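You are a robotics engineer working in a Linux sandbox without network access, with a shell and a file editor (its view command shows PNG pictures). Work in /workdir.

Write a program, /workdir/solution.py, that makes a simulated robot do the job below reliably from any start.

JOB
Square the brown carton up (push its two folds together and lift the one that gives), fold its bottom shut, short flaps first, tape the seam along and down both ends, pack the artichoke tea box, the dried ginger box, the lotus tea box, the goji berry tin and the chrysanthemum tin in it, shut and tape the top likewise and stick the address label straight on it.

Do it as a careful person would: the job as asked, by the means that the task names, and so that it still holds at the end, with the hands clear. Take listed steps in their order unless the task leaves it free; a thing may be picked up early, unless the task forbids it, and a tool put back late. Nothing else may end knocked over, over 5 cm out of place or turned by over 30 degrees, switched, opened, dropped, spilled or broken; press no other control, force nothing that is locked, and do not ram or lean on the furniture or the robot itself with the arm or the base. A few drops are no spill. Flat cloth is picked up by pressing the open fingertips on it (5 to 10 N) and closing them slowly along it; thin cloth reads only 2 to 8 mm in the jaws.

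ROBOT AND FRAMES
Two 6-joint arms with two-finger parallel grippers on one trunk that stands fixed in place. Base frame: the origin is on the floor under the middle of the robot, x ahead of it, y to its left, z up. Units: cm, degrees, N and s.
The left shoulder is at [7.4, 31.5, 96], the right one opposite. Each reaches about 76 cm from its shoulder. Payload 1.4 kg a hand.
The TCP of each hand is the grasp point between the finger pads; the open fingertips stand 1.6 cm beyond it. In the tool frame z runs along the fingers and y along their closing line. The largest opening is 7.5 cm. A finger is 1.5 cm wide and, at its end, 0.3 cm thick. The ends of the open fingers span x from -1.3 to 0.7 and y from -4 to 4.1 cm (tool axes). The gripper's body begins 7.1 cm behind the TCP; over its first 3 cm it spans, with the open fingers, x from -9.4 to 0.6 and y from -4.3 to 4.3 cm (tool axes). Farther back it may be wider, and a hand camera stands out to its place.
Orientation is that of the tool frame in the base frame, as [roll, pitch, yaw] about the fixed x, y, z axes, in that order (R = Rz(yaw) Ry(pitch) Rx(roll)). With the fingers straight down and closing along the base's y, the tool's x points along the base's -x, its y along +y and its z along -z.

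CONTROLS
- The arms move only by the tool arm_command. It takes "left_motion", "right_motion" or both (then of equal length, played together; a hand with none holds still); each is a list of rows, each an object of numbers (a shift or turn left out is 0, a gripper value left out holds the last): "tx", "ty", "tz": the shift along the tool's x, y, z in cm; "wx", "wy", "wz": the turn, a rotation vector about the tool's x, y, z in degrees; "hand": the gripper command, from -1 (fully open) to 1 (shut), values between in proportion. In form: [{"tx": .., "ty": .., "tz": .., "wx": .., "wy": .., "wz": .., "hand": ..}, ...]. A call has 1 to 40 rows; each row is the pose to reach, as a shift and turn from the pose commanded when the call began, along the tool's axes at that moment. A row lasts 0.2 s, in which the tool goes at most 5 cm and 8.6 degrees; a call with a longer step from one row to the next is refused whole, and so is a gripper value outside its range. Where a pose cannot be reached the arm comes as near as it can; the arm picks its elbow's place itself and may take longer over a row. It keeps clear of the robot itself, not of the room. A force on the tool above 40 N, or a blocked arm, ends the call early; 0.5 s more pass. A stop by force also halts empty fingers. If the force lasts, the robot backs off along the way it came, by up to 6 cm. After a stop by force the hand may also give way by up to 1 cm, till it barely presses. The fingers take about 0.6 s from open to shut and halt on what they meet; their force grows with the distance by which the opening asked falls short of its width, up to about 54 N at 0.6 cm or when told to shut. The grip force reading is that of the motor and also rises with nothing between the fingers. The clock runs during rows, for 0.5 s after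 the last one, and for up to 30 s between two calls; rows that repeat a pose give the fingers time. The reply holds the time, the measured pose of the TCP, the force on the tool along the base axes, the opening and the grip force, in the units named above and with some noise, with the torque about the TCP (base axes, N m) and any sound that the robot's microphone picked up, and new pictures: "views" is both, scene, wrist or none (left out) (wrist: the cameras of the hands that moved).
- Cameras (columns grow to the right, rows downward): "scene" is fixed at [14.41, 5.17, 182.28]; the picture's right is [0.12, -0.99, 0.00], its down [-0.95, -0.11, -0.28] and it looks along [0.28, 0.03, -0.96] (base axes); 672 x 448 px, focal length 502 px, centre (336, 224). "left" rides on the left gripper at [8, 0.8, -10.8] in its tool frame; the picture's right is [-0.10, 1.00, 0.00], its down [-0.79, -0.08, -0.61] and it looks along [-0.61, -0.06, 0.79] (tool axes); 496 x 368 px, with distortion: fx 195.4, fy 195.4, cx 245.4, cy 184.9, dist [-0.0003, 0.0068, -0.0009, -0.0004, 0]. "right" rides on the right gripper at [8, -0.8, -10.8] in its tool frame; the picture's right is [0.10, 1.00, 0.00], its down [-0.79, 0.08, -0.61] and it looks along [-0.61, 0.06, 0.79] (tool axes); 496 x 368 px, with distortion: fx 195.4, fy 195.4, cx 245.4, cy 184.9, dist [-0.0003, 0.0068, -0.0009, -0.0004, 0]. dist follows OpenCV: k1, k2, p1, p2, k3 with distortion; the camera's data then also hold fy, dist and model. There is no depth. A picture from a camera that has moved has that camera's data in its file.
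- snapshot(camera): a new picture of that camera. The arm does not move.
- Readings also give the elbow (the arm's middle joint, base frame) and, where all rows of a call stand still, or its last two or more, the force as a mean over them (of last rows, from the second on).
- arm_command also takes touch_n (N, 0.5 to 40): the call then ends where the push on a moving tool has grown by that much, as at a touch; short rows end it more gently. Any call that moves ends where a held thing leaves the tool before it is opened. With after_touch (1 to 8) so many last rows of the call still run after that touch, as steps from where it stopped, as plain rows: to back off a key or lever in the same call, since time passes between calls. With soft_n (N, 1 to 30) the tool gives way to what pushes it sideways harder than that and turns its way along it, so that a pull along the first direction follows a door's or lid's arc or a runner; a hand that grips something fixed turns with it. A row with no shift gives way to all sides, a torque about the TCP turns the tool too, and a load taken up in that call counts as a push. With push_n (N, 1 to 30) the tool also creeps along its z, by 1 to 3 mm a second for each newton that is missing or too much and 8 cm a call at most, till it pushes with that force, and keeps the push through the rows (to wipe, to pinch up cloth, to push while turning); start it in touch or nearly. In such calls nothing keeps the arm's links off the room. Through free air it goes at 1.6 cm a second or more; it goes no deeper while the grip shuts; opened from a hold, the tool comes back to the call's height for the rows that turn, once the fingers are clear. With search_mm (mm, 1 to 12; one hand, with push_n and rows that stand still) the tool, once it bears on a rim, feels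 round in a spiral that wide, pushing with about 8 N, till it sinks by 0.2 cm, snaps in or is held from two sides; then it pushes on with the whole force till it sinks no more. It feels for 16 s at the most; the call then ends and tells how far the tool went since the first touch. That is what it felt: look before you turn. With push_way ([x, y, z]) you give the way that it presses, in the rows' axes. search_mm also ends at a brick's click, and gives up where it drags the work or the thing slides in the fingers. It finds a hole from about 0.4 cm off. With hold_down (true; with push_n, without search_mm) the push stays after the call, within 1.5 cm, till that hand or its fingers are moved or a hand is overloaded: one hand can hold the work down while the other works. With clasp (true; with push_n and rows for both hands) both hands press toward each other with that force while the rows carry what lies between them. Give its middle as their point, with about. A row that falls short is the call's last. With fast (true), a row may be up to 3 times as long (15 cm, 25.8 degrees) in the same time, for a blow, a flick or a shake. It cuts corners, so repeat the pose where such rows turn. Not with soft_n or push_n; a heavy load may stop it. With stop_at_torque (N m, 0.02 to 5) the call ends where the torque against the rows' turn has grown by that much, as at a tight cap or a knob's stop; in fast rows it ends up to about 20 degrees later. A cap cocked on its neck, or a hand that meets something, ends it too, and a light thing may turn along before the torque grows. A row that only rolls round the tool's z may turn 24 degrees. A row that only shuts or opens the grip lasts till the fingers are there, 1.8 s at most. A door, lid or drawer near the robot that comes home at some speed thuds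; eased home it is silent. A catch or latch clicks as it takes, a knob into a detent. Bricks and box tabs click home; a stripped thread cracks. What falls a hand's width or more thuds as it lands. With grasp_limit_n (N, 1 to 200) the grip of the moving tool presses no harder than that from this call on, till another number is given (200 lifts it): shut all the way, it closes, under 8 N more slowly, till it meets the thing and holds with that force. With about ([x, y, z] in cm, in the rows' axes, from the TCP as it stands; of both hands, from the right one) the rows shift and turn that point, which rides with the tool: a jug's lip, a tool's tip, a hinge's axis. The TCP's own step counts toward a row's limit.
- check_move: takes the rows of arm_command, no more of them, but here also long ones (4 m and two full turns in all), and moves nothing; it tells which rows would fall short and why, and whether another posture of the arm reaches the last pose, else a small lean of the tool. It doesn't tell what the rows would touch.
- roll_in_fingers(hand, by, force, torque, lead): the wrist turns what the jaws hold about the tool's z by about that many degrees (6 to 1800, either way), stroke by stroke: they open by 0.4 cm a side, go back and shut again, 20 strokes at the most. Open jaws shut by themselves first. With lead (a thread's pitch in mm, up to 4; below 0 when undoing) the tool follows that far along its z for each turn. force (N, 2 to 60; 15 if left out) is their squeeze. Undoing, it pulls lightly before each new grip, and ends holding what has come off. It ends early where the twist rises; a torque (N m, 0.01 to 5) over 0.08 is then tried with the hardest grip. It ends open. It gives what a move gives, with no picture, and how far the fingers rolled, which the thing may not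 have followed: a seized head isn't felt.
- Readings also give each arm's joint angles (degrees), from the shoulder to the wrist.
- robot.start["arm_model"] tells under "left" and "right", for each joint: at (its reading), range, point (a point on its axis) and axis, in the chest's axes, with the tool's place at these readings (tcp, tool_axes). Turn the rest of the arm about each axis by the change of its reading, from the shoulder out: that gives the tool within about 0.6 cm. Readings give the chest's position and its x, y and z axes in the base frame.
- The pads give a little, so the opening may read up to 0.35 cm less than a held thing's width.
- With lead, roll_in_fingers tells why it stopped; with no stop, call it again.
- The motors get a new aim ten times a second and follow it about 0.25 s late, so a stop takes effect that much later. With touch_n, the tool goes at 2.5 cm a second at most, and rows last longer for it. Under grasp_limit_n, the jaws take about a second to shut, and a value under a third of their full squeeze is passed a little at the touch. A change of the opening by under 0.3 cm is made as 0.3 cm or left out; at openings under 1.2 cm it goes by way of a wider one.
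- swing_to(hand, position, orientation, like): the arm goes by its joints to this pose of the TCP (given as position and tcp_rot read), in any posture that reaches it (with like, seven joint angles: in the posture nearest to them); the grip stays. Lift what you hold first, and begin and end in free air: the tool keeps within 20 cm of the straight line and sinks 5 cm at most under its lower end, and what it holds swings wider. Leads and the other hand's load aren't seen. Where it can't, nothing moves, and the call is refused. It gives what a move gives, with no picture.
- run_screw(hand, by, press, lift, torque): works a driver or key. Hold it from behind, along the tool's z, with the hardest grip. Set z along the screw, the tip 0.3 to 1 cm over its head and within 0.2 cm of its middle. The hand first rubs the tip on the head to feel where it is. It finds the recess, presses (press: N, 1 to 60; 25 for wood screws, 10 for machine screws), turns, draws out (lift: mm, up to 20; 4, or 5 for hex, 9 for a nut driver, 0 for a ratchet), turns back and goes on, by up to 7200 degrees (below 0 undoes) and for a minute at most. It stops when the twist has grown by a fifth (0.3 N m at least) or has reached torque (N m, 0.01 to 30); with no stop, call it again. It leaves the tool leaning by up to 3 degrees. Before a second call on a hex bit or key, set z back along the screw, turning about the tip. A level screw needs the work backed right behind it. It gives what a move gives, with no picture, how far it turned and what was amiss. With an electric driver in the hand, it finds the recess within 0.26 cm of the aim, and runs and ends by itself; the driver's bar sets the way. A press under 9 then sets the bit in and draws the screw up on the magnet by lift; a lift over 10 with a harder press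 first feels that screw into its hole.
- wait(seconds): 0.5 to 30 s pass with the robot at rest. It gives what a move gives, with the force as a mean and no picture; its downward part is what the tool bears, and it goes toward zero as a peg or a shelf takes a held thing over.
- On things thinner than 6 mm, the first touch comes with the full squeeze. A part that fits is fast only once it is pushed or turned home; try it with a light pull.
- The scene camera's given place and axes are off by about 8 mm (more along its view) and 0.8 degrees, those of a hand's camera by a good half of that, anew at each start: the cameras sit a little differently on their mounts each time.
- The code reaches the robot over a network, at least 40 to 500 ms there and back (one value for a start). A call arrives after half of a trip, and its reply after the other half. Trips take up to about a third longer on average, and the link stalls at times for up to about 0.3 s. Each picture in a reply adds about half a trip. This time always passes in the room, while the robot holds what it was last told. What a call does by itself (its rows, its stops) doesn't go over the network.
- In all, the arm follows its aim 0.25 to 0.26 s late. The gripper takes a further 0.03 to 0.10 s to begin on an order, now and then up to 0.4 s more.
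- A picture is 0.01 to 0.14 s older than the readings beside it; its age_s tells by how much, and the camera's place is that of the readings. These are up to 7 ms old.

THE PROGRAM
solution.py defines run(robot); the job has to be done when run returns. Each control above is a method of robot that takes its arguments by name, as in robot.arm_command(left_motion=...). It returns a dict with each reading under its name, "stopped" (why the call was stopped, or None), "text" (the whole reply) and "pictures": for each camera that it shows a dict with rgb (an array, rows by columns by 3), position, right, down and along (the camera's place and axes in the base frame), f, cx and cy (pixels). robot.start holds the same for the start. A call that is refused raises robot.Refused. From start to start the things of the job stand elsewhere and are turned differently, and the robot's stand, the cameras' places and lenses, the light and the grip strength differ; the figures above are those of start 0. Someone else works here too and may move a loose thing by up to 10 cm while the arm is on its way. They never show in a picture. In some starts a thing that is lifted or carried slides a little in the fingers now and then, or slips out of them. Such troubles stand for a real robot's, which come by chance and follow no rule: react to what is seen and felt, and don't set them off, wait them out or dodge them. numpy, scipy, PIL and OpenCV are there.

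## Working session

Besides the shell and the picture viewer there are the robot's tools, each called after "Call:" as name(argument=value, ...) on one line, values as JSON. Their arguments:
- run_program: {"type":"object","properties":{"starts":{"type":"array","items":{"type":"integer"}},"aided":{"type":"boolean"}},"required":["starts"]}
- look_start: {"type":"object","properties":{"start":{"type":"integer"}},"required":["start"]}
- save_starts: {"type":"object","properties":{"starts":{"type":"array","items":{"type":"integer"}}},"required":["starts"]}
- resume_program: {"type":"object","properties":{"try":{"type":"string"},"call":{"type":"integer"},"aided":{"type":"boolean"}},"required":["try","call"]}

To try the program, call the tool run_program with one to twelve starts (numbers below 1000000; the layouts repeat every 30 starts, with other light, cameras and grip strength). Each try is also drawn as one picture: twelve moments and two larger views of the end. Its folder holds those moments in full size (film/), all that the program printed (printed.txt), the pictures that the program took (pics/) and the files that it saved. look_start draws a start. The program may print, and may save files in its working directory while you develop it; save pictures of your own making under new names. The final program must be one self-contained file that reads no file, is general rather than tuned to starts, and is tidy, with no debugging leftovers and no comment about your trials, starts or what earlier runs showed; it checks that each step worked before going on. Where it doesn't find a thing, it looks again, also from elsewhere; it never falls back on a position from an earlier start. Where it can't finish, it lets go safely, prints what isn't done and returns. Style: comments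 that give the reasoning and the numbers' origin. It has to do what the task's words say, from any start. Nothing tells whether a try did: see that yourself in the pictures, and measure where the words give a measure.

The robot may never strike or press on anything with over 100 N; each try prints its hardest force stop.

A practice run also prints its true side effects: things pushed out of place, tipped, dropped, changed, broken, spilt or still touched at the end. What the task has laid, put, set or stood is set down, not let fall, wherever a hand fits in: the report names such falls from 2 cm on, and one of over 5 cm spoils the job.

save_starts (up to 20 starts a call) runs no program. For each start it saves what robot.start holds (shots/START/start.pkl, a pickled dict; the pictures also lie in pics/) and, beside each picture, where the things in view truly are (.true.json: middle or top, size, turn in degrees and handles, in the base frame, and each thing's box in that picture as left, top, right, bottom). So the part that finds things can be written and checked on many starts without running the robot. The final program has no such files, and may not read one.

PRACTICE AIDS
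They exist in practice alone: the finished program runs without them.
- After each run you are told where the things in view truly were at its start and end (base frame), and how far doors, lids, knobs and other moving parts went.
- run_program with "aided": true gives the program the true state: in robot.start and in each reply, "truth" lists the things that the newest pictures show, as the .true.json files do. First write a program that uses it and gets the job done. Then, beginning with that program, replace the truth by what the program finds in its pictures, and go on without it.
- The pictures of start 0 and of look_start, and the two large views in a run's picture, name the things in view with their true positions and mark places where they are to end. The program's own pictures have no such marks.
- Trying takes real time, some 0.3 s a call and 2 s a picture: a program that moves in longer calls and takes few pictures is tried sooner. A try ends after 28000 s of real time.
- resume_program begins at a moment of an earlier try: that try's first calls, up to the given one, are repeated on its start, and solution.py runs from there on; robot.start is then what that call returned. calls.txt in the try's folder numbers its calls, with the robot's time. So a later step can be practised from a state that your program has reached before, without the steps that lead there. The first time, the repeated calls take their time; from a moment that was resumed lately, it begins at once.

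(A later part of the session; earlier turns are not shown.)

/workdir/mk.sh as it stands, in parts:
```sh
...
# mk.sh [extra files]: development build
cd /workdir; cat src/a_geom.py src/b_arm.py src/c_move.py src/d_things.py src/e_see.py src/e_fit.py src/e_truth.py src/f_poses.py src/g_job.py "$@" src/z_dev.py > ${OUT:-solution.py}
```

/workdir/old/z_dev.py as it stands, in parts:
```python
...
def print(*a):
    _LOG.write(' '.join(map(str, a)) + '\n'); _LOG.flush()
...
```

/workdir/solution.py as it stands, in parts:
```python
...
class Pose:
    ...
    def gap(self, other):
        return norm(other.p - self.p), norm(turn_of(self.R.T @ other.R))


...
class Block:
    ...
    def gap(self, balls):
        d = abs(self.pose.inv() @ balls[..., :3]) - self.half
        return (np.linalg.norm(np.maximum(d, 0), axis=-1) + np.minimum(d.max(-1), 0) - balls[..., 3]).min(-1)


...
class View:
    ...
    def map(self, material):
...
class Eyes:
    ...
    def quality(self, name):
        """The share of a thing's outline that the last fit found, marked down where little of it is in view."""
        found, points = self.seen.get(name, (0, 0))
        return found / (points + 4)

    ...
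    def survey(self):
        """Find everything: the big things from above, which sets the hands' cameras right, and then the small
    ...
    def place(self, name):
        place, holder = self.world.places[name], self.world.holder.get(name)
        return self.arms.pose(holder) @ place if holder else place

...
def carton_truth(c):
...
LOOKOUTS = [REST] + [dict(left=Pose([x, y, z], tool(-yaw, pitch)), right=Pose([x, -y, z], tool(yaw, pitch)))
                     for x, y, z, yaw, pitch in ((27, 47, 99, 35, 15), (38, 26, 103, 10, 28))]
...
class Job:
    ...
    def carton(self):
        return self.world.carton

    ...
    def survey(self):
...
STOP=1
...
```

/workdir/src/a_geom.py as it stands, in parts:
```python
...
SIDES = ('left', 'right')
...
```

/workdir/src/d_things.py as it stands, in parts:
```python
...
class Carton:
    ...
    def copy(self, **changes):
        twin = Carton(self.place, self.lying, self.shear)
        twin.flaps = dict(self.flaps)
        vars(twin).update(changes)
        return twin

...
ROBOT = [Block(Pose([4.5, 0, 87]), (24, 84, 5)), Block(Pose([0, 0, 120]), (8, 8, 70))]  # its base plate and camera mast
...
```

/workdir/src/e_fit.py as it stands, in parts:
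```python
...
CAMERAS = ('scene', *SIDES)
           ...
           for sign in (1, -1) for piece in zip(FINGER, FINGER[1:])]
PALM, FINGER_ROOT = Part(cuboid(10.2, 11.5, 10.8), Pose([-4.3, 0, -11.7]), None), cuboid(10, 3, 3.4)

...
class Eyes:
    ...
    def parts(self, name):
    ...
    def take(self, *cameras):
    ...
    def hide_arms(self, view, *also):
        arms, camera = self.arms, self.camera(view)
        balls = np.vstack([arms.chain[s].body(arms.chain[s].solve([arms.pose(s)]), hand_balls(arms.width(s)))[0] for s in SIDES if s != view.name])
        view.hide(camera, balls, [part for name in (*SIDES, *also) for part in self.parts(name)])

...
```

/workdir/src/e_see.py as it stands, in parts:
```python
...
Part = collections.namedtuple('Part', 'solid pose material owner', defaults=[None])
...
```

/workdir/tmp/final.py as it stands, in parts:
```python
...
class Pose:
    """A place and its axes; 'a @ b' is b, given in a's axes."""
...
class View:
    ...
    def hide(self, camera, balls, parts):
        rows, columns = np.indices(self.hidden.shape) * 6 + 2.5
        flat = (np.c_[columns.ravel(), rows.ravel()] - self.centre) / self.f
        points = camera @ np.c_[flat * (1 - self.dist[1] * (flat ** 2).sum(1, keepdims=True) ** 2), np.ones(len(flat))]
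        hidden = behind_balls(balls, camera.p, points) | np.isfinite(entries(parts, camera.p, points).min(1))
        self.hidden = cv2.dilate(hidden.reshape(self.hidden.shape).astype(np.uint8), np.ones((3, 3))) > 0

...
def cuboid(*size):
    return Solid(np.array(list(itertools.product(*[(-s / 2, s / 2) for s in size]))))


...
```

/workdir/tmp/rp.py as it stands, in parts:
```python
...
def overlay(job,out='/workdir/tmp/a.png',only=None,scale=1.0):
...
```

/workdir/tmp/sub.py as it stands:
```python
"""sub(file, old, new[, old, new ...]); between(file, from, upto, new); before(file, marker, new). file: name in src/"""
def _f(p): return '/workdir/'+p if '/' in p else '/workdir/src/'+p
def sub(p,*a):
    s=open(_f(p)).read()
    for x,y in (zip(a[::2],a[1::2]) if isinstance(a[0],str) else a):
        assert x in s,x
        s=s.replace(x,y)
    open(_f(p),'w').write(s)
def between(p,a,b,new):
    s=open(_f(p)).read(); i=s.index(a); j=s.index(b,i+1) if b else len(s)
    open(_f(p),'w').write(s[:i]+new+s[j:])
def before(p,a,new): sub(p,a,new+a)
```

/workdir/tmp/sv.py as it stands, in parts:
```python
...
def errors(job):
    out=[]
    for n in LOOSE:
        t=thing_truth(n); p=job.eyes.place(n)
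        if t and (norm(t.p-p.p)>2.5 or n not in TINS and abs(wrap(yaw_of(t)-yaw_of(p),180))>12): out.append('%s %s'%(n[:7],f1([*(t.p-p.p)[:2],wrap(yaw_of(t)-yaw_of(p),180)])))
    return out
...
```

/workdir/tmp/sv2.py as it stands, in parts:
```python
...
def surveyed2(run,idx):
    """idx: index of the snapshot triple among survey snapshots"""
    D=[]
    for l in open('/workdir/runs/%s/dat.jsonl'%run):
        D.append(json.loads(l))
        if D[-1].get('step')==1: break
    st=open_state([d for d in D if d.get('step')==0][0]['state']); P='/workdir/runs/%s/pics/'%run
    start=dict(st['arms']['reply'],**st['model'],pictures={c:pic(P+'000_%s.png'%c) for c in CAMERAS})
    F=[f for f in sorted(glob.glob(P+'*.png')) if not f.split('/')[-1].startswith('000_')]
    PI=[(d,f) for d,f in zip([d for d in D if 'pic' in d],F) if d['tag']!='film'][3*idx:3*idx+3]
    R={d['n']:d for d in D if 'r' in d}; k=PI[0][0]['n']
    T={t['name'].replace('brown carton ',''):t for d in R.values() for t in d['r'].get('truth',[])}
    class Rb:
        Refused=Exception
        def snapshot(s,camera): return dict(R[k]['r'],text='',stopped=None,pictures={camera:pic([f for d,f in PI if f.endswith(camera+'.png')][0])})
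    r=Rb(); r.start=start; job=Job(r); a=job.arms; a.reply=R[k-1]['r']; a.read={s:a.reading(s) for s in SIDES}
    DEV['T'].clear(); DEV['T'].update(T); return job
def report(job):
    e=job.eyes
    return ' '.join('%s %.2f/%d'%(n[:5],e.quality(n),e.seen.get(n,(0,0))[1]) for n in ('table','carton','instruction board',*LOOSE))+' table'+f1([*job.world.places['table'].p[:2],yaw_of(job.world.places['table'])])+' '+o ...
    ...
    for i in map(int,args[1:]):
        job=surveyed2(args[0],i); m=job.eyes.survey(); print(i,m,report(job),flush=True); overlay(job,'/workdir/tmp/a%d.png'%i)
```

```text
truly, at the start (base frame, cm): brown carton middle [46.8, 1.1, 74.2], turned -90.0 degrees; artichoke tea box middle [65.0, 31.5, 76.8], turned -90.0 degrees; brown carton inside top [42.3, 1.1, 81.8], turned -90.0 degrees; dried ginger box middle [57.6, 31.5, 76.8], turned -90.0 degrees; lotus tea box middle [50.2, 31.5, 76.8], turned -90.0 degrees; goji berry tin middle [62.8, 20.7, 76.8], turned -90.0 degrees; chrysanthemum tin middle [52.8, 20.7, 76.8], turned -90.0 degrees; address label middle [57.6, -30.8, 81.5], turned -84.0 degrees; brown carton right bottom flap middle [38.3, -17.4, 74.4], turned to -0.0 degrees (shut 90.0, open 0.0); brown carton back bottom flap middle [37.9, -13.9, 75.1], turned to 0.0 degrees (shut 90.0, open 0.0); brown carton right wall middle [46.8, -17.5, 74.4], turned to 2.0 degrees (shut 90.0, open 0.0); label feeder middle [60.1, -30.6, 77.7], turned -84.0 degrees; red tape gun middle [39.3, 29.0, 76.9], turned -90.0 degrees; brown carton back wall middle [46.8, -13.9, 75.1], turned to 178.0 degrees (shut 90.0, open 0.0); brown carton back top flap middle [55.7, -13.9, 75.1], turned to 0.0 degrees (shut 90.0, open 0.0)
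truly, at the end (base frame, cm): brown carton middle [46.8, 1.1, 74.2], turned -90.0 degrees; artichoke tea box middle [65.0, 31.5, 76.8], turned -90.0 degrees; brown carton inside top [42.3, 1.1, 81.8], turned -90.0 degrees; dried ginger box middle [57.6, 31.5, 76.8], turned -90.0 degrees; lotus tea box middle [50.2, 31.5, 76.8], turned -90.0 degrees; goji berry tin middle [62.8, 20.7, 76.8], turned -90.0 degrees; chrysanthemum tin middle [52.8, 20.7, 76.8], turned -90.0 degrees; address label middle [57.6, -30.8, 81.5], turned -84.0 degrees; red tape gun middle [39.3, 29.0, 76.9], turned -90.0 degrees; brown carton right bottom flap middle [38.3, -17.4, 74.4], turned to -0.0 degrees (shut 90.0, open 0.0); brown carton back bottom flap middle [37.9, -13.9, 75.1], turned to 0.0 degrees (shut 90.0, open 0.0); brown carton back wall middle [46.8, -13.9, 75.1], turned to 178.0 degrees (shut 90.0, open 0.0); brown carton left bottom flap middle [38.3, 4.6, 74.8], turned to 0.0 degrees (shut 90.0, open 0.0); brown carton front bottom flap middle [37.9, 1.1, 74.2], turned to 0.0 degrees (shut 90.0, open 0.0); brown carton left wall middle [46.7, 4.6, 74.8], turned to 2.0 degrees (shut 90.0, open 0.0); brown carton back top flap middle [55.7, -13.9, 75.1], turned to 0.0 degrees (shut 90.0, open 0.0)
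truly, parts that move: brown carton right bottom flap turns from 90 (shut) to 0 (open) degrees: -0 at the start, -0 to -0 on the way, -0 at the end; brown carton back bottom flap turns from 90 (shut) to 0 (open) degrees: 0 at the start, 0 to 0 on the way, 0 at the end; brown carton right wall turns from 90 (shut) to 0 (open) degrees: 2 at the start, 2 to 2 on the way, 2 at the end; brown carton back wall turns from 90 (shut) to 0 (open) degrees: 178 at the start, 178 to 178 on the way, 178 at the end; brown carton back top flap turns from 90 (shut) to 0 (open) degrees: 0 at the start, 0 to 0 on the way, 0 at the end; brown carton left bottom flap turns from 90 (shut) to 0 (open) degrees: 0 at the start, 0 to 0 on the way, 0 at the end; water cooler cool paddle turns from 0 (shut) to 22 (open) degrees: -0 at the start, -0 to -0 on the way, -0 at the end; brown carton front bottom flap turns from 90 (shut) to 0 (open) degrees: 0 at the start, 0 to 0 on the way, 0 at the end

start 676: the program ran to its end; ended at 24 s after 22 calls; force stops 0; side effects: none; picture: runs/071_start676/film.png
truly, at the start (base frame, cm): artichoke tea box middle [65.0, 41.5, 76.8], turned -90.0 degrees; brown carton inside top [42.3, 11.0, 81.8], turned -90.0 degrees; dried ginger box middle [57.6, 41.5, 76.8], turned -90.0 degrees; lotus tea box middle [50.2, 41.5, 76.8], turned -90.0 degrees; goji berry tin middle [62.8, 30.7, 76.8], turned -90.0 degrees; chrysanthemum tin middle [52.8, 30.7, 76.8], turned -90.0 degrees; address label middle [57.7, -21.5, 81.5], turned -90.0 degrees; brown carton back bottom flap middle [37.9, -4.0, 75.1], turned to 0.0 degrees (shut 90.0, open 0.0); brown carton right bottom flap middle [38.3, -7.5, 74.4], turned to -0.0 degrees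 (shut 90.0, open 0.0); brown carton front bottom flap middle [37.9, 11.0, 74.2], turned to 0.0 degrees (shut 90.0, open 0.0); brown carton left bottom flap middle [38.3, 14.5, 74.8], turned to 0.0 degrees (shut 90.0, open 0.0); brown carton back wall middle [46.8, -4.0, 75.1], turned to 178.0 degrees (shut 90.0, open 0.0); brown carton right wall middle [46.8, -7.5, 74.4], turned to 2.0 degrees (shut 90.0, open 0.0); brown carton left wall middle [46.8, 14.5, 74.8], turned to 2.0 degrees (shut 90.0, open 0.0); red tape gun middle [39.3, 39.0, 76.9], turned -90.0 degrees; brown carton back top flap middle [55.7, -4.0, 75.1], turned to 0.0 degrees (shut 90.0, open 0.0)
truly, at the end (base frame, cm): brown carton middle [46.8, 11.0, 74.2], turned -90.0 degrees; artichoke tea box middle [65.0, 41.5, 76.8], turned -90.0 degrees; brown carton inside top [42.3, 11.0, 81.8], turned -90.0 degrees; dried ginger box middle [57.6, 41.5, 76.8], turned -90.0 degrees; lotus tea box middle [50.2, 41.5, 76.8], turned -90.0 degrees; goji berry tin middle [62.8, 30.7, 76.8], turned -90.0 degrees; chrysanthemum tin middle [52.8, 30.7, 76.8], turned -90.0 degrees; address label middle [57.7, -21.5, 81.5], turned -90.0 degrees; red tape gun middle [39.3, 39.0, 76.9], turned -90.0 degrees; brown carton left bottom flap middle [38.3, 14.5, 74.8], turned to 0.0 degrees (shut 90.0, open 0.0); brown carton front bottom flap middle [37.9, 11.0, 74.2], turned to 0.0 degrees (shut 90.0, open 0.0); brown carton right bottom flap middle [38.3, -7.5, 74.4], turned to -0.0 degrees (shut 90.0, open 0.0); brown carton left wall middle [46.8, 14.5, 74.8], turned to 2.0 degrees (shut 90.0, open 0.0); brown carton back bottom flap middle [37.9, -4.0, 75.1], turned to 0.0 degrees (shut 90.0, open 0.0); brown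 carton right wall middle [46.8, -7.5, 74.4], turned to 2.0 degrees (shut 90.0, open 0.0); brown carton back wall middle [46.8, -4.0, 75.1], turned to 178.0 degrees (shut 90.0, open 0.0)
truly, parts that move: brown carton back bottom flap turns from 90 (shut) to 0 (open) degrees: 0 at the start, 0 to 0 on the way, 0 at the end; brown carton right bottom flap turns from 90 (shut) to 0 (open) degrees: -0 at the start, -0 to -0 on the way, -0 at the end; brown carton front bottom flap turns from 90 (shut) to 0 (open) degrees: 0 at the start, 0 to 0 on the way, 0 at the end; brown carton left bottom flap turns from 90 (shut) to 0 (open) degrees: 0 at the start, 0 to 0 on the way, 0 at the end; brown carton back wall turns from 90 (shut) to 0 (open) degrees: 178 at the start, 178 to 178 on the way, 178 at the end; brown carton right wall turns from 90 (shut) to 0 (open) degrees: 2 at the start, 2 to 2 on the way, 2 at the end; brown carton left wall turns from 90 (shut) to 0 (open) degrees: 2 at the start, 2 to 2 on the way, 2 at the end; brown carton back top flap turns from 90 (shut) to 0 (open) degrees: 0 at the start, 0 to 0 on the way, 0 at the end

start 682: the program ran to its end; ended at 11 s after 22 calls; force stops 0; side effects: none; picture: runs/071_start682/film.png
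truly, at the start (base frame, cm): brown carton middle [41.8, 11.0, 74.2], turned -90.0 degrees; artichoke tea box middle [60.0, 41.5, 76.8], turned -90.0 degrees; brown carton inside top [37.3, 11.0, 81.8], turned -90.0 degrees; dried ginger box middle [52.6, 41.5, 76.8], turned -90.0 degrees; lotus tea box middle [45.2, 41.5, 76.8], turned -90.0 degrees; goji berry tin middle [57.8, 30.7, 76.8], turned -90.0 degrees; chrysanthemum tin middle [47.8, 30.7, 76.8], turned -90.0 degrees; address label middle [52.7, -21.5, 81.5], turned -90.0 degrees; brown carton back bottom flap middle [32.9, -4.0, 75.1], turned to 0.0 degrees (shut 90.0, open 0.0); brown carton right bottom flap middle [33.3, -7.5, 74.4], turned to -0.0 degrees (shut 90.0, open 0.0); brown carton front bottom flap middle [32.9, 11.0, 74.2], turned to 0.0 degrees (shut 90.0, open 0.0); brown carton back wall middle [41.8, -4.0, 75.1], turned to 178.0 degrees (shut 90.0, open 0.0); brown carton left bottom flap middle [33.3, 14.5, 74.8], turned to 0.0 degrees (shut 90.0, open 0.0); brown carton right wall middle [41.8, -7.5, 74.4], turned to 2.0 degrees (shut 90.0, open 0.0); brown carton left wall middle [41.8, 14.5, 74.8], turned to 2.0 degrees (shut 90.0, open 0.0); brown carton back top flap middle [50.7, -4.0, 75.1], turned to 0.0 degrees (shut 90.0, open 0.0)
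truly, at the end (base frame, cm): brown carton middle [41.8, 11.0, 74.2], turned -90.0 degrees; artichoke tea box middle [60.0, 41.5, 76.8], turned -90.0 degrees; brown carton inside top [37.3, 11.0, 81.8], turned -90.0 degrees; dried ginger box middle [52.6, 41.5, 76.8], turned -90.0 degrees; lotus tea box middle [45.2, 41.5, 76.8], turned -90.0 degrees; goji berry tin middle [57.8, 30.7, 76.8], turned -90.0 degrees; chrysanthemum tin middle [47.8, 30.7, 76.8], turned -90.0 degrees; address label middle [52.7, -21.5, 81.5], turned -90.0 degrees; red tape gun middle [34.3, 39.0, 76.9], turned -90.0 degrees; brown carton left bottom flap middle [33.3, 14.5, 74.8], turned to 0.0 degrees (shut 90.0, open 0.0); brown carton front bottom flap middle [32.9, 11.0, 74.2], turned to 0.0 degrees (shut 90.0, open 0.0); brown carton left wall middle [41.8, 14.5, 74.8], turned to 2.0 degrees (shut 90.0, open 0.0); brown carton right bottom flap middle [33.3, -7.5, 74.4], turned to -0.0 degrees (shut 90.0, open 0.0); brown carton back bottom flap middle [32.9, -4.0, 75.1], turned to 0.0 degrees (shut 90.0, open 0.0); brown carton right wall middle [41.8, -7.5, 74.4], turned to 2.0 degrees (shut 90.0, open 0.0); label feeder middle [55.3, -21.5, 77.7], turned -90.0 degrees
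truly, parts that move: brown carton back bottom flap turns from 90 (shut) to 0 (open) degrees: 0 at the start, 0 to 0 on the way, 0 at the end; brown carton right bottom flap turns from 90 (shut) to 0 (open) degrees: -0 at the start, -0 to -0 on the way, -0 at the end; brown carton front bottom flap turns from 90 (shut) to 0 (open) degrees: 0 at the start, 0 to 0 on the way, 0 at the end; brown carton back wall turns from 90 (shut) to 0 (open) degrees: 178 at the start, 178 to 178 on the way, 178 at the end; brown carton left bottom flap turns from 90 (shut) to 0 (open) degrees: 0 at the start, 0 to 0 on the way, 0 at the end; brown carton right wall turns from 90 (shut) to 0 (open) degrees: 2 at the start, 2 to 2 on the way, 2 at the end; brown carton left wall turns from 90 (shut) to 0 (open) degrees: 2 at the start, 2 to 2 on the way, 2 at the end; brown carton back top flap turns from 90 (shut) to 0 (open) degrees: 0 at the start, 0 to 0 on the way, 0 at the end

start 696: the program ran to its end; ended at 11 s after 22 calls; force stops 0; side effects: none; picture: runs/071_start696/film.png
truly, at the start (base frame, cm): brown carton middle [35.6, 7.3, 74.2], turned -83.0 degrees; artichoke tea box middle [55.0, 41.5, 76.8], turned -90.0 degrees; brown carton inside top [31.1, 6.8, 81.8], turned -83.0 degrees; dried ginger box middle [47.6, 41.5, 76.8], turned -90.0 degrees; lotus tea box middle [40.2, 41.5, 76.8], turned -90.0 degrees; goji berry tin middle [52.8, 30.7, 76.8], turned -90.0 degrees; chrysanthemum tin middle [42.8, 30.7, 76.8], turned -90.0 degrees; address label middle [45.5, -26.2, 81.5], turned -78.0 degrees; brown carton front bottom flap middle [26.7, 6.3, 74.2], turned to 0.0 degrees (shut 90.0, open 0.0); brown carton left bottom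 flap middle [26.7, 9.8, 74.8], turned to 0.0 degrees (shut 90.0, open 0.0); brown carton back bottom flap middle [28.5, -8.6, 75.1], turned to 0.0 degrees (shut 90.0, open 0.0); brown carton left wall middle [35.2, 10.8, 74.8], turned to 2.0 degrees (shut 90.0, open 0.0); brown carton back wall middle [37.3, -7.6, 75.1], turned to 178.0 degrees (shut 90.0, open 0.0); brown carton right bottom flap middle [29.3, -12.1, 74.4], turned to -0.0 degrees (shut 90.0, open 0.0); brown carton right wall middle [37.7, -11.1, 74.4], turned to 2.0 degrees (shut 90.0, open 0.0); red tape gun middle [28.6, 40.5, 76.9], turned -91.0 degrees
truly, at the end (base frame, cm): brown carton middle [35.6, 7.3, 74.2], turned -83.0 degrees; artichoke tea box middle [55.0, 41.5, 76.8], turned -90.0 degrees; brown carton inside top [31.1, 6.8, 81.8], turned -83.0 degrees; dried ginger box middle [47.6, 41.5, 76.8], turned -90.0 degrees; lotus tea box middle [40.2, 41.5, 76.8], turned -90.0 degrees; goji berry tin middle [52.8, 30.7, 76.8], turned -90.0 degrees; chrysanthemum tin middle [42.8, 30.7, 76.8], turned -90.0 degrees; address label middle [45.5, -26.2, 81.5], turned -78.0 degrees; red tape gun middle [28.6, 40.5, 76.9], turned -91.0 degrees; label feeder middle [48.1, -25.6, 77.7], turned -78.0 degrees; brown carton left wall middle [35.2, 10.8, 74.8], turned to 2.0 degrees (shut 90.0, open 0.0); brown carton right bottom flap middle [29.3, -12.1, 74.4], turned to -0.0 degrees (shut 90.0, open 0.0); brown carton left bottom flap middle [26.7, 9.8, 74.8], turned to 0.0 degrees (shut 90.0, open 0.0); brown carton back bottom flap middle [28.5, -8.6, 75.1], turned to 0.0 degrees (shut 90.0, open 0.0); brown carton right wall middle [37.7, -11.1, 74.4], turned to 2.0 degrees (shut 90.0,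 open 0.0); brown carton left top flap middle [43.6, 11.8, 74.8], turned to 0.0 degrees (shut 90.0, open 0.0)
truly, parts that move: brown carton front bottom flap turns from 90 (shut) to 0 (open) degrees: 0 at the start, 0 to 0 on the way, 0 at the end; brown carton left bottom flap turns from 90 (shut) to 0 (open) degrees: 0 at the start, 0 to 0 on the way, 0 at the end; brown carton back bottom flap turns from 90 (shut) to 0 (open) degrees: 0 at the start, 0 to 0 on the way, 0 at the end; brown carton left wall turns from 90 (shut) to 0 (open) degrees: 2 at the start, 2 to 2 on the way, 2 at the end; brown carton back wall turns from 90 (shut) to 0 (open) degrees: 178 at the start, 178 to 178 on the way, 178 at the end; brown carton right bottom flap turns from 90 (shut) to 0 (open) degrees: -0 at the start, -0 to -0 on the way, -0 at the end; brown carton right wall turns from 90 (shut) to 0 (open) degrees: 2 at the start, 2 to 2 on the way, 2 at the end; brown carton left top flap turns from 90 (shut) to 0 (open) degrees: 0 at the start, 0 to 0 on the way, 0 at the end

start 727: the program ran to its end; ended at 11 s after 22 calls; force stops 0; side effects: none; picture: runs/071_start727/film.png
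truly, at the start (base frame, cm): brown carton middle [31.1, 0.5, 74.2], turned -84.0 degrees; artichoke tea box middle [55.0, 31.5, 76.8], turned -90.0 degrees; brown carton inside top [26.6, 0.0, 81.8], turned -84.0 degrees; dried ginger box middle [47.6, 31.5, 76.8], turned -90.0 degrees; lotus tea box middle [40.2, 31.5, 76.8], turned -90.0 degrees; goji berry tin middle [52.8, 20.7, 76.8], turned -90.0 degrees; chrysanthemum tin middle [42.8, 20.7, 76.8], turned -90.0 degrees; address label middle [41.8, -35.3, 81.5], turned -66.0 degrees; brown carton front bottom flap middle [22.2, -0.5, 74.2], turned to 0.0 degrees (shut 90.0, open 0.0); brown carton left bottom flap middle [22.3, 3.1, 74.8], turned to 0.0 degrees (shut 90.0, open 0.0); brown carton left wall middle [30.7, 4.0, 74.8], turned to 2.0 degrees (shut 90.0, open 0.0); brown carton back wall middle [32.6, -14.4, 75.1], turned to 178.0 degrees (shut 90.0, open 0.0); brown carton back bottom flap middle [23.8, -15.4, 75.1], turned to 0.0 degrees (shut 90.0, open 0.0); brown carton front top flap middle [39.9, 1.4, 74.2], turned to 0.0 degrees (shut 90.0, open 0.0); brown carton left top flap middle [39.2, 4.9, 74.8], turned to 0.0 degrees (shut 90.0, open 0.0); brown carton right bottom flap middle [24.6, -18.8, 74.4], turned to -0.0 degrees (shut 90.0, open 0.0)
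truly, at the end (base frame, cm): brown carton middle [31.1, 0.5, 74.2], turned -84.0 degrees; artichoke tea box middle [55.0, 31.5, 76.8], turned -90.0 degrees; brown carton inside top [26.6, 0.0, 81.8], turned -84.0 degrees; dried ginger box middle [47.6, 31.5, 76.8], turned -90.0 degrees; lotus tea box middle [40.2, 31.5, 76.8], turned -90.0 degrees; goji berry tin middle [52.8, 20.7, 76.8], turned -90.0 degrees; chrysanthemum tin middle [42.8, 20.7, 76.8], turned -90.0 degrees; address label middle [41.8, -35.3, 81.5], turned -66.0 degrees; red tape gun middle [28.5, 29.1, 76.9], turned -89.0 degrees; brown carton right wall middle [33.0, -17.9, 74.4], turned to 2.0 degrees (shut 90.0, open 0.0); brown carton right bottom flap middle [24.6, -18.8, 74.4], turned to -0.0 degrees (shut 90.0, open 0.0); brown carton back wall middle [32.6, -14.4, 75.1], turned to 178.0 degrees (shut 90.0, open 0.0); brown carton back bottom flap middle [23.8, -15.4, 75.1], turned to 0.0 degrees (shut 90.0, open 0.0); label feeder middle [44.2, -34.3, 77.7], turned -66.0 degrees; brown carton back top flap middle [41.5, -13.5, 75.1], turned to 0.0 degrees (shut 90.0, open 0.0); herb order board middle [47.8, 26.5, 74.4], turned -90.0 degrees
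truly, parts that move: brown carton front bottom flap turns from 90 (shut) to 0 (open) degrees: 0 at the start, 0 to 0 on the way, 0 at the end; brown carton left bottom flap turns from 90 (shut) to 0 (open) degrees: 0 at the start, 0 to 0 on the way, 0 at the end; brown carton left wall turns from 90 (shut) to 0 (open) degrees: 2 at the start, 2 to 2 on the way, 2 at the end; brown carton back wall turns from 90 (shut) to 0 (open) degrees: 178 at the start, 178 to 178 on the way, 178 at the end; brown carton back bottom flap turns from 90 (shut) to 0 (open) degrees: 0 at the start, 0 to 0 on the way, 0 at the end; brown carton front top flap turns from 90 (shut) to 0 (open) degrees: 0 at the start, 0 to 0 on the way, 0 at the end; brown carton left top flap turns from 90 (shut) to 0 (open) degrees: 0 at the start, 0 to 0 on the way, 0 at the end; brown carton right bottom flap turns from 90 (shut) to 0 (open) degrees: -0 at the start, -0 to -0 on the way, -0 at the end

start 498: the program ran to its end; ended at 11 s after 22 calls; force stops 0; side effects: none; picture: runs/071_start498/film.png
truly, at the start (base frame, cm): brown carton middle [48.4, -0.9, 74.2], turned -85.0 degrees; artichoke tea box middle [70.0, 31.5, 76.8], turned -90.0 degrees; brown carton inside top [44.0, -1.3, 81.8], turned -85.0 degrees; dried ginger box middle [62.6, 31.5, 76.8], turned -90.0 degrees; lotus tea box middle [55.2, 31.5, 76.8], turned -90.0 degrees; goji berry tin middle [67.8, 20.7, 76.8], turned -90.0 degrees; chrysanthemum tin middle [57.8, 20.7, 76.8], turned -90.0 degrees; address label middle [56.6, -35.2, 81.5], turned -116.0 degrees; brown carton front bottom flap middle [39.6, -1.7, 74.2], turned to 0.0 degrees (shut 90.0, open 0.0); brown carton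 left bottom flap middle [39.7, 1.8, 74.8], turned to 0.0 degrees (shut 90.0, open 0.0); brown carton back bottom flap middle [40.9, -16.6, 75.1], turned to 0.0 degrees (shut 90.0, open 0.0); brown carton left wall middle [48.1, 2.6, 74.8], turned to 2.0 degrees (shut 90.0, open 0.0); brown carton back wall middle [49.8, -15.8, 75.1], turned to 178.0 degrees (shut 90.0, open 0.0); red tape gun middle [44.3, 29.0, 76.9], turned -90.0 degrees; brown carton left top flap middle [56.6, 3.3, 74.8], turned to 0.0 degrees (shut 90.0, open 0.0); brown carton front top flap middle [57.3, -0.1, 74.2], turned to 0.0 degrees (shut 90.0, open 0.0)
truly, at the end (base frame, cm): brown carton middle [48.4, -0.9, 74.2], turned -85.0 degrees; artichoke tea box middle [70.0, 31.5, 76.8], turned -90.0 degrees; brown carton inside top [44.0, -1.3, 81.8], turned -85.0 degrees; dried ginger box middle [62.6, 31.5, 76.8], turned -90.0 degrees; lotus tea box middle [55.2, 31.5, 76.8], turned -90.0 degrees; goji berry tin middle [67.8, 20.7, 76.8], turned -90.0 degrees; chrysanthemum tin middle [57.8, 20.7, 76.8], turned -90.0 degrees; address label middle [56.6, -35.2, 81.5], turned -116.0 degrees; red tape gun middle [44.3, 29.0, 76.9], turned -90.0 degrees; brown carton back bottom flap middle [40.9, -16.6, 75.1], turned to 0.0 degrees (shut 90.0, open 0.0); brown carton back wall middle [49.8, -15.8, 75.1], turned to 178.0 degrees (shut 90.0, open 0.0); brown carton left bottom flap middle [39.7, 1.8, 74.8], turned to 0.0 degrees (shut 90.0, open 0.0); brown carton front bottom flap middle [39.6, -1.7, 74.2], turned to 0.0 degrees (shut 90.0, open 0.0); brown carton left wall middle [48.1, 2.6, 74.8], turned to 2.0 degrees (shut 90.0, open 0.0); label feeder middle [58.9, -36.3, 77.7],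 turned -116.0 degrees; brown carton back top flap middle [58.6, -15.1, 75.1], turned to 0.0 degrees (shut 90.0, open 0.0)
truly, parts that move: brown carton front bottom flap turns from 90 (shut) to 0 (open) degrees: 0 at the start, 0 to 0 on the way, 0 at the end; brown carton left bottom flap turns from 90 (shut) to 0 (open) degrees: 0 at the start, 0 to 0 on the way, 0 at the end; brown carton back bottom flap turns from 90 (shut) to 0 (open) degrees: 0 at the start, 0 to 0 on the way, 0 at the end; brown carton left wall turns from 90 (shut) to 0 (open) degrees: 2 at the start, 2 to 2 on the way, 2 at the end; brown carton back wall turns from 90 (shut) to 0 (open) degrees: 178 at the start, 178 to 178 on the way, 178 at the end; brown carton left top flap turns from 90 (shut) to 0 (open) degrees: 0 at the start, 0 to 0 on the way, 0 at the end; brown carton front top flap turns from 90 (shut) to 0 (open) degrees: 0 at the start, 0 to 0 on the way, 0 at the end; brown carton right bottom flap turns from 90 (shut) to 0 (open) degrees: -0 at the start, -0 to -0 on the way, -0 at the end
```

```bash
cd /workdir; cp old/final_061.py solution.py
cat > tmp/sv3.py <<'P'
"""python3 tmp/sv3.py 'GLOB' LOOKOUTS(e.g. 012) [v]"""
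import sys
A=sys.argv[1:]; sys.argv=sys.argv[:1]
exec(open('/workdir/tmp/sv2.py').read())
def terr(job):
    c=carton_truth(job.carton).place; d=job.carton.place.gap(c)
    return d
if A:
  for run in [os.path.basename(f) for g in A[0].split() for f in sorted(glob.glob('/workdir/runs/'+g))]:
    o=run[-8:].replace('start','').ljust(5)
    for i in map(int,A[1]):
        try: job=surveyed2(run,i)
        except IndexError: o+=' -'; continue
        t0=time.process_time()
        try: m=job.eyes.survey()
        except (ValueError,IndexError) as ex: o+=' | EXC'; continue
        e=job.eyes; d=terr(job); w=errors(job)
        if A[2:]: print(run,i,m,report(job),'%.0fs'%(time.process_time()-t0),flush=True); overlay(job,'/workdir/tmp/a%d.png'%i)
        o+=' | %s %.2f %.2f d%.1f/%.0f w%d'%('OK ' if not m else 'big' if m[0] in('table','carton') else 'm%d '%len(m),e.quality('table'),e.quality('carton'),*d,len(w))
    print(o,flush=True)
P
(python3 tmp/sv3.py '071_start4* 071_start6[1-3]*' 01234 > tmp/o1.txt 2>&1 & python3 tmp/sv3.py '071_start6[4-9]* 071_start7*' 01234 > tmp/o2.txt 2>&1; wait); cat tmp/o1.txt tmp/o2.txt
```

```text
498   | big 0.57 0.60 d1.9/4 w1 | big 0.57 0.51 d10.5/7 w5 | m1  0.74 0.78 d0.6/0 w2 | OK  0.74 0.75 d0.5/1 w0 | OK  0.72 0.77 d0.8/1 w0
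613   | big 0.54 0.78 d1.2/1 w0 | big 0.46 0.62 d3.7/2 w7 | big 0.64 0.58 d2.6/2 w0 | big 0.44 0.25 d11.9/7 w5 | m1  0.60 0.79 d1.4/1 w1
625   | OK  0.80 0.77 d1.1/1 w0 | OK  0.68 0.82 d1.0/0 w0 | OK  0.84 0.73 d1.5/0 w0 | OK  0.89 0.76 d1.4/1 w0 | OK  0.87 0.73 d1.2/1 w0
628   | big 0.37 0.26 d13.7/13 w7 | big 0.31 0.39 d15.8/3 w7 | big 0.19 0.32 d13.5/1 w7 | big 0.32 0.29 d13.3/4 w7 | big 0.31 0.31 d14.7/1 w7
632   | OK  0.82 0.75 d0.5/1 w0 | m1  0.73 0.74 d0.6/0 w0 | OK  0.71 0.80 d0.4/0 w1 | OK  0.75 0.76 d0.4/0 w1 | m2  0.82 0.78 d0.3/0 w2
633   | big 0.23 0.63 d0.7/1 w0 | big 0.32 0.58 d0.7/0 w0 | big 0.24 0.74 d0.1/0 w0 | big 0.34 0.71 d0.5/0 w0 | big 0.20 0.76 d0.2/0 w0
667   | OK  0.60 0.77 d0.7/1 w0 | big 0.37 0.26 d19.3/10 w2 | OK  0.84 0.78 d0.6/0 w0 | m2  0.81 0.75 d0.4/0 w2 | m1  0.88 0.78 d0.3/0 w1
672   | big 0.36 0.21 d12.3/45 w6 | big 0.24 0.24 d39.3/19 w4 | big 0.43 0.16 d12.4/41 w4 | big 0.42 0.21 d13.1/49 w6 | big 0.40 0.19 d12.2/42 w5
676   | big 0.49 0.20 d14.8/18 w4 | big 0.66 0.38 d4.2/11 w1 | big 0.54 0.74 d0.7/1 w1 | m1  0.86 0.78 d0.8/1 w1 | OK  0.88 0.78 d0.6/0 w0
682   | m1  0.78 0.73 d0.1/1 w0 | m1  0.80 0.73 d0.1/1 w0 | m1  0.73 0.73 d0.6/0 w2 | m1  0.79 0.73 d0.5/0 w1 | big 0.59 0.56 d2.0/1 w2
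696   | OK  0.88 0.78 d0.6/1 w0 | m1  0.76 0.80 d1.6/0 w0 | big 0.52 0.81 d0.5/0 w3 | big 0.46 0.27 d2.7/16 w4 | big 0.57 0.79 d0.6/1 w0
727   | OK  0.86 0.75 d0.8/1 w0 | m1  0.78 0.72 d0.3/0 w1 | OK  0.80 0.79 d0.4/0 w0 | m1  0.77 0.76 d0.2/0 w2 | m1  0.83 0.80 d0.2/0 w1
```

```bash
cd /workdir; cat src/d_things.py; sed -n 1,60p src/b_arm.py; grep -n "Block\|class " src/a_geom.py
```

```text
# ---------------------------------------------------------------- the things (sizes in cm)

TABLE = 74.0
LONG, WIDE, HIGH, FLAP, CARD = 22.0, 15.0, 10.1, 7.6, 0.35  # the carton: inside length and width, walls, flaps, card
SPRUNG = 52  # degrees that a folded long flap keeps when it is let go
FLAT = 2  # degrees between the walls of the flat carton
OUT = dict(near=-X, left=Y, far=X, right=-Y)  # its walls, as it stands before the robot
ENDS = dict(upper=1, lower=-1)


def spot(x, y, yaw):
    return Pose([x, y, TABLE], turn(yaw * Z))


def yaw_of(pose):
    return heading(pose.R[:, 0])


def hinge(wall):
    """Where a flap turns, seen from the middle of the rim. The short flaps lie one card lower."""
    return OUT[wall] * (WIDE + CARD) / 2 if wall in ('near', 'far') else OUT[wall] * (LONG + CARD) / 2 - CARD * Z


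def on_flap(wall, angle, along, off=0):
    """A point so far along a flap that is folded in by an angle, and so far off its middle plane."""
    return hinge(wall) + along * (Z * cos(angle) - OUT[wall] * sin(angle)) + off * flap_normal(wall, angle)


def flap_normal(wall, angle):
    return OUT[wall] * cos(angle) + Z * sin(angle)


class Carton:
    """The carton as twelve plates. Its own axes: x across, y along the seam, z to the upper end.
    While it lies, that end points at the robot and the far wall is on top."""

    def __init__(self, place, lying=True, shear=FLAT):
        self.place, self.lying, self.shear = place, lying, shear
        self.flaps = {(end, wall): 0.0 for end in ENDS for wall in OUT}

    def copy(self, **changes):
        twin = Carton(self.place, self.lying, self.shear)
        twin.flaps = dict(self.flaps)
        vars(twin).update(changes)
        return twin

    @property
    def shut(self):
        """With one end folded shut it cannot shear."""
        return 90 in self.flaps.values()

    @property
    def pose(self):
        if self.lying:
            return self.place @ Pose((CARD + WIDE / 2 * sin(self.shear)) * Z, turn(-90 * Y))
        return self.place + (HIGH / 2 + (CARD / 2 if self.flaps['lower', 'near'] else FLAP)) * Z

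    @property
    def rim(self):
        return self.pose @ Pose(HIGH / 2 * Z)

    def rim_at(self, wall):
        """The rim's axes as one wall has them: an end wall turns with the shear."""
        middle = Pose(OUT[wall] * LONG / 2)
        return self.rim @ middle @ Pose(R=turn((self.shear - 90) * (wall in SIDES) * Z)) @ middle.inv()

    @property
    def floor(self):
        """Under the middle of the wall that it lies on."""
        return self.place @ Pose(WIDE / 2 * cos(self.shear) * Y)

    def set_flaps(self, angle, *walls):
        self.flaps.update({('upper', wall): angle for wall in walls})

    def turn_over(self):
        """Name its parts anew once it lies with the other end toward the robot."""
        mirror = dict(near='far', far='near', left='left', right='right')
        self.flaps = {(end, wall): self.flaps['lower' if end == 'upper' else 'upper', mirror[wall]] for end, wall in self.flaps}
        self.lying = True

    def plates(self):
        """Each wall and flap as a block whose x is its outward normal."""
        slant = vec(sin(self.shear), -cos(self.shear), 0)
        plates, pose = {}, self.pose
        for wall, out in OUT.items():
            if wall in ('near', 'far'):
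                normal, middle, size, width = out, out[0] * slant * WIDE / 2, (CARD, LONG, HIGH), LONG
            else:
                normal, middle, size, width = out[1] * np.cross(Z, slant), out * LONG / 2, (CARD, WIDE, HIGH - 2 * CARD), WIDE - 2 * CARD
            own = pose @ Pose(middle + normal * CARD / 2, np.column_stack([normal, np.cross(Z, normal), Z]))
            plates[wall] = Block(own, size)
            for end, sign in ENDS.items():
                fold = Pose(sign * size[2] / 2 * Z, turn(-sign * self.flaps[end, wall] * Y))
                plates[end, wall] = Block(own @ fold @ Pose(sign * FLAP / 2 * Z), (CARD, width, FLAP))
        return plates

    def as_seen(self):
        """The same with one lid for the flaps of an end that is shut, as its seam hardly shows."""
        plates = self.plates()
        for end, sign in ENDS.items():
            if all(self.flaps[end, wall] == 90 for wall in OUT):
                plates = {key: plate for key, plate in plates.items() if key[0] != end}
                plates[end] = Block(self.pose @ Pose(sign * HIGH / 2 * Z), (WIDE + 2 * CARD, LONG + CARD, CARD))
        return plates

    def points(self):
        """Points all over it, as balls of no size."""
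        grid = np.array([(0, a, b) for a in np.linspace(-1, 1, 5) for b in (-1, 1)])
        return np.vstack([np.c_[plate.pose @ (grid * plate.half), np.zeros(len(grid))] for plate in self.plates().values()])


# The tape gun's axes: from the middle of its roller, x away from the handle, y toward the roll, z along the roller.
ROLLER_R, GUN_HALF = 1.25, 2.9
GUN_BLOCKS = [((-10.5, 5.9, 0), (10.6, 10.6, 5.8)), ((-2.1, 0.9, 0), (6.8, 4.4, 5.8)), ((-23, 3.1, 0), (13, 2.4, 3))]
GUN_BALLS = np.vstack([beads((0, 0, -1.6), (0, 0, 1.6), ROLLER_R, 2), beads((-3, 1, -1.2), (-3, 1, 1.2), 1.7, 2),
                       beads((-17, 3.1, 0), (-28.5, 3.1, 0), 1.6, 5),
                       [(-10.4 + 2.4 * cos(a), 6 + 2.4 * sin(a), 0, 3) for a in range(0, 360, 60)]])
GUN_WEIGHT, GUN_BALANCE = 4.9, vec(-15.5, 3.8, 0)

BOX, TIN = vec(7.8, 4.6, 4.0), vec(5.3, 5.3, 4.0)
GOODS = {'artichoke tea box': BOX, 'dried ginger box': BOX, 'lotus tea box': BOX, 'goji berry tin': TIN, 'chrysanthemum tin': TIN}
GRIPPED = {'tape gun': 2.2, 'address label': 0, **{name: size[1] for name, size in GOODS.items()}}  # the opening that holds each
BOARD_TOP = TABLE + 0.8  # the goods stand on a cutting board

# The label's axes: from its middle, x along it into the feeder.
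LABEL = vec(11.4, 7.6, 0.04)
LABEL_TOP = TABLE + 7.5
FEEDER, FEEDER_PLACE = vec(10.7, 11.9, 7.3), Pose([2.95, 0, -3.85])

# The table's axes start at its near left corner, and the instruction board's under the middle of its foot.
TABLE_OUTLINE = [(0, 0), (0, -84.4), (32.3, -105.2), (59.8, -105.2), (59.8, 0)]
BOARD, BOARD_LEAN = vec(0.3, 42.2, 30.4), Pose(R=turn(29 * Y)) @ Pose(15.2 * Z)

# What to keep clear of, as (pose, size) in each thing's axes. With the table go the ornament on it and the water cooler beside it.
BLOCKS = {'table': [(Pose([50, -15, 3]), (18, 20, 8)), (Pose([49, -12, 6]), (11, 12, 12)), (Pose([50, 20, 6]), (45, 34, 90))],
          'instruction board': [(BOARD_LEAN, BOARD + 1)],
          'tape gun': [(Pose(middle), size) for middle, size in GUN_BLOCKS],
          'label feeder': [(Pose(-0.4 * X), FEEDER + [1, 0, 0.4])],
          'address label': [(Pose(), LABEL + 0.4 * Z)],
          **{name: [(Pose(), size)] for name, size in GOODS.items()}}
ROBOT = [Block(Pose([4.5, 0, 87]), (24, 84, 5)), Block(Pose([0, 0, 120]), (8, 8, 70))]  # its base plate and camera mast


class World:
    """Where everything was last seen or put."""

    def __init__(self):
        self.carton = None
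        self.places = {}  # of the other things, by name
        self.holder = {}  # the hand that holds a thing; its place is then in that tool's frame
        self.fallen, self.on_end = set(), set()  # the things that have slipped out, and the boxes that have landed on an end

    def room(self, without=()):
        """What stands on and around the table, but for the carton."""
        return ROBOT + [Block(place @ pose, size) for name, place in self.places.items()
                        if name not in without and name not in self.holder for pose, size in BLOCKS[name]]

    def table(self):
        return Block(self.places['table'] @ Pose([30, -52, -2]), (60, 104, 4))

    def obstacles(self):
        if not self.carton:  # nothing is known yet, but nothing on the table is higher than this
            return ROBOT + [Block(Pose([60, 0, TABLE]), (80, 130, 16))]
        return self.room() + [self.table()] + list(self.carton.plates().values())

    def from_edge(self, points):
        """How far points lie inside the table's near edge and its cut right corner."""
        x, y, _ = np.moveaxis(self.places['table'].inv() @ points[..., :3], -1, 0)
        return np.minimum(x, (y + 84) * cos(32) + x * sin(32))


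# ---------------------------------------------------------------- the arms' shape and reach

JOINTS = [0, 1, 3, 4, 5, 6]  # the third of the seven readings belongs to no joint
SQUARE = vec(0, 0, 90, 0, 90, 0)  # the posture with the upper arm upright and the rest pointing ahead
WRIST = vec(-4.45, 0, -16.7)  # where the last two axes cross, in the tool frame (arm model)


def beads(a, b, radius, count):
    """Balls (x, y, z, radius) in a row."""
    return np.c_[np.linspace(a, b, count), np.full(count, radius)]


def hand_balls(opening):
    """The gripper in its tool frame: two wedge-shaped fingers, the body and the camera on its stalk."""
    balls = [beads((8, 0, -10.8), (9, 0, -12.2), 2, 2), beads((1, 0, -13), (6, 0, -13), 1, 3)]
    for s in (1, -1):
        y = s * opening / 2
        balls += [beads((-0.3, y, 1.1), (-0.3, y + s, -6), 0.8, 5), beads((-1.6, y, -0.8), (-7.6, y + s, -6), 0.8, 5),
                  beads((-8.2, 3.4 * s, -7.8), (-0.7, 3.3 * s, -8.3), 1.6, 4), [(-7.9, 3.4 * s, -7.6, 2.2)]]
    return np.vstack(balls)


class Chain:
    """Kinematics of one arm, from the robot's own arm model. Joint angles come in rows."""

    def __init__(self, start, side):
        model, chest = start['arm_model'][side], np.array(start['chest position'])
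        self.zero = np.array(model['at'])[JOINTS]
        self.low, self.high = np.array(model['range'])[JOINTS].T
        self.points = np.array(model['point'])[JOINTS] + chest
        self.axes = np.array([unit(model['axis'][j]) for j in JOINTS])
        self.tcp = Pose(np.array(model['tcp']) + chest, nearest_rotation(np.array(model['tool_axes']).T))
        self.points, self.axes, self.tcp, self.zero = *self.links(SQUARE), self.pose(SQUARE), SQUARE
        _, shoulder, elbow, bend, _, _ = self.points
        wrist = self.tcp @ WRIST
        self.upper, self.fore, self.stub = norm(elbow - shoulder), norm(bend - elbow), norm(wrist - bend)
        self.straight = math.degrees(math.asin((bend - elbow)[2] / self.fore))
        self.low[2] = self.straight + 10  # the elbow keeps some bend, so that it can still give
        # The links as the scene camera shows them, by the joint that each one follows.
        self.balls = {1: beads(shoulder + 9 * Z, elbow, 4.5, 4),
                      2: beads(elbow + [3, 0, 5], bend, 4, 6),
                      3: beads(wrist + 6 * Z, wrist, 3.6, 2),
                      4: beads(wrist + 3 * X, wrist + 6 * X, 3.4, 2)}

    def frames(self, Q):
        """For each joint, how its link has turned and shifted from the square posture."""
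        angles = np.radians(np.atleast_2d(Q) - self.zero)[:, :, None, None]
        R, t, frames = np.eye(3), np.zeros(3), []
        for j, (point, axis) in enumerate(zip(self.points, self.axes)):
            K = np.cross(np.eye(3), axis)
            own = np.eye(3) + np.sin(angles[:, j]) * K + (1 - np.cos(angles[:, j])) * (K @ K)
            t, R = t + (R @ (point - own @ point)[..., None])[..., 0], R @ own
            frames.append((R, t))
        return frames

    def links(self, q):
        frames = self.frames(q)
        return (np.array([R[0] @ point + t[0] for (R, t), point in zip(frames, self.points)]),
73:class Pose:
```

```bash
cd /workdir; grep -n "class Block" -A14 src/*.py | head -30; python3 - <<'P'
import sys; sys.path.insert(0,'/workdir/tmp')
from sub import *
sub('e_fit.py',"""PALM, FINGER_ROOT =""","""STAND = [Part(cuboid(*2 * block.half), block.pose, None) for block in ROBOT] + [Part(cuboid(8, 8, 16), Pose([7.4, y, 97]), None) for y in (31.5, -31.5)]
PALM, FINGER_ROOT =""",
"view.hide(camera, balls, [part for name in (*SIDES, *also) for part in self.parts(name)])","view.hide(camera, balls, STAND + [part for name in (*SIDES, *also) for part in self.parts(name)])")
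P
cat > tmp/hv.py <<'P'
import sys
A=sys.argv[1:]; sys.argv=sys.argv[:1]
exec(open('/workdir/tmp/sv2.py').read())
T=[]
for s in (613,632,633,672,682,727):
    job=surveyed2('071_start%d'%s,3); v=job.eyes.take(*CAMERAS)[0]
    im=np.clip(v.rgb-6,0,255).astype(np.uint8)[...,::-1].copy(); h=np.kron(v.hidden,np.ones((6,6)))[:448,:672]>0
    im[h]=im[h]*0.6+np.array([100,0,100]); T.append(im)
cv2.imwrite('/workdir/tmp/v.png',np.vstack([np.hstack(T[:3]),np.hstack(T[3:])]))
P
python3 tmp/hv.py
```

```text
src/b_arm.py:101:class Block:
src/b_arm.py-102-    """A box to keep clear of: its middle's pose and its size."""
src/b_arm.py-103-
src/b_arm.py-104-    def __init__(self, pose, size):
src/b_arm.py-105-        self.pose, self.half = pose, np.asarray(size, float) / 2
src/b_arm.py-106-
src/b_arm.py-107-    def gap(self, balls):
src/b_arm.py-108-        d = abs(self.pose.inv() @ balls[..., :3]) - self.half
src/b_arm.py-109-        return (np.linalg.norm(np.maximum(d, 0), axis=-1) + np.minimum(d.max(-1), 0) - balls[..., 3]).min(-1)
src/b_arm.py-110-
src/b_arm.py-111-
src/b_arm.py-112-def gap_between(a, b):
src/b_arm.py-113-    """The least gap between two sets of balls, posture by posture."""
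src/b_arm.py-114-    squares = (a[..., :3] ** 2).sum(-1)[:, :, None] + (b[..., :3] ** 2).sum(-1)[:, None] - 2 * a[..., :3] @ b[..., :3].transpose(0, 2, 1)
src/b_arm.py-115-    return (np.sqrt(np.maximum(squares, 0)) - a[:, :, None, 3] - b[:, None, :, 3]).min((1, 2))
```

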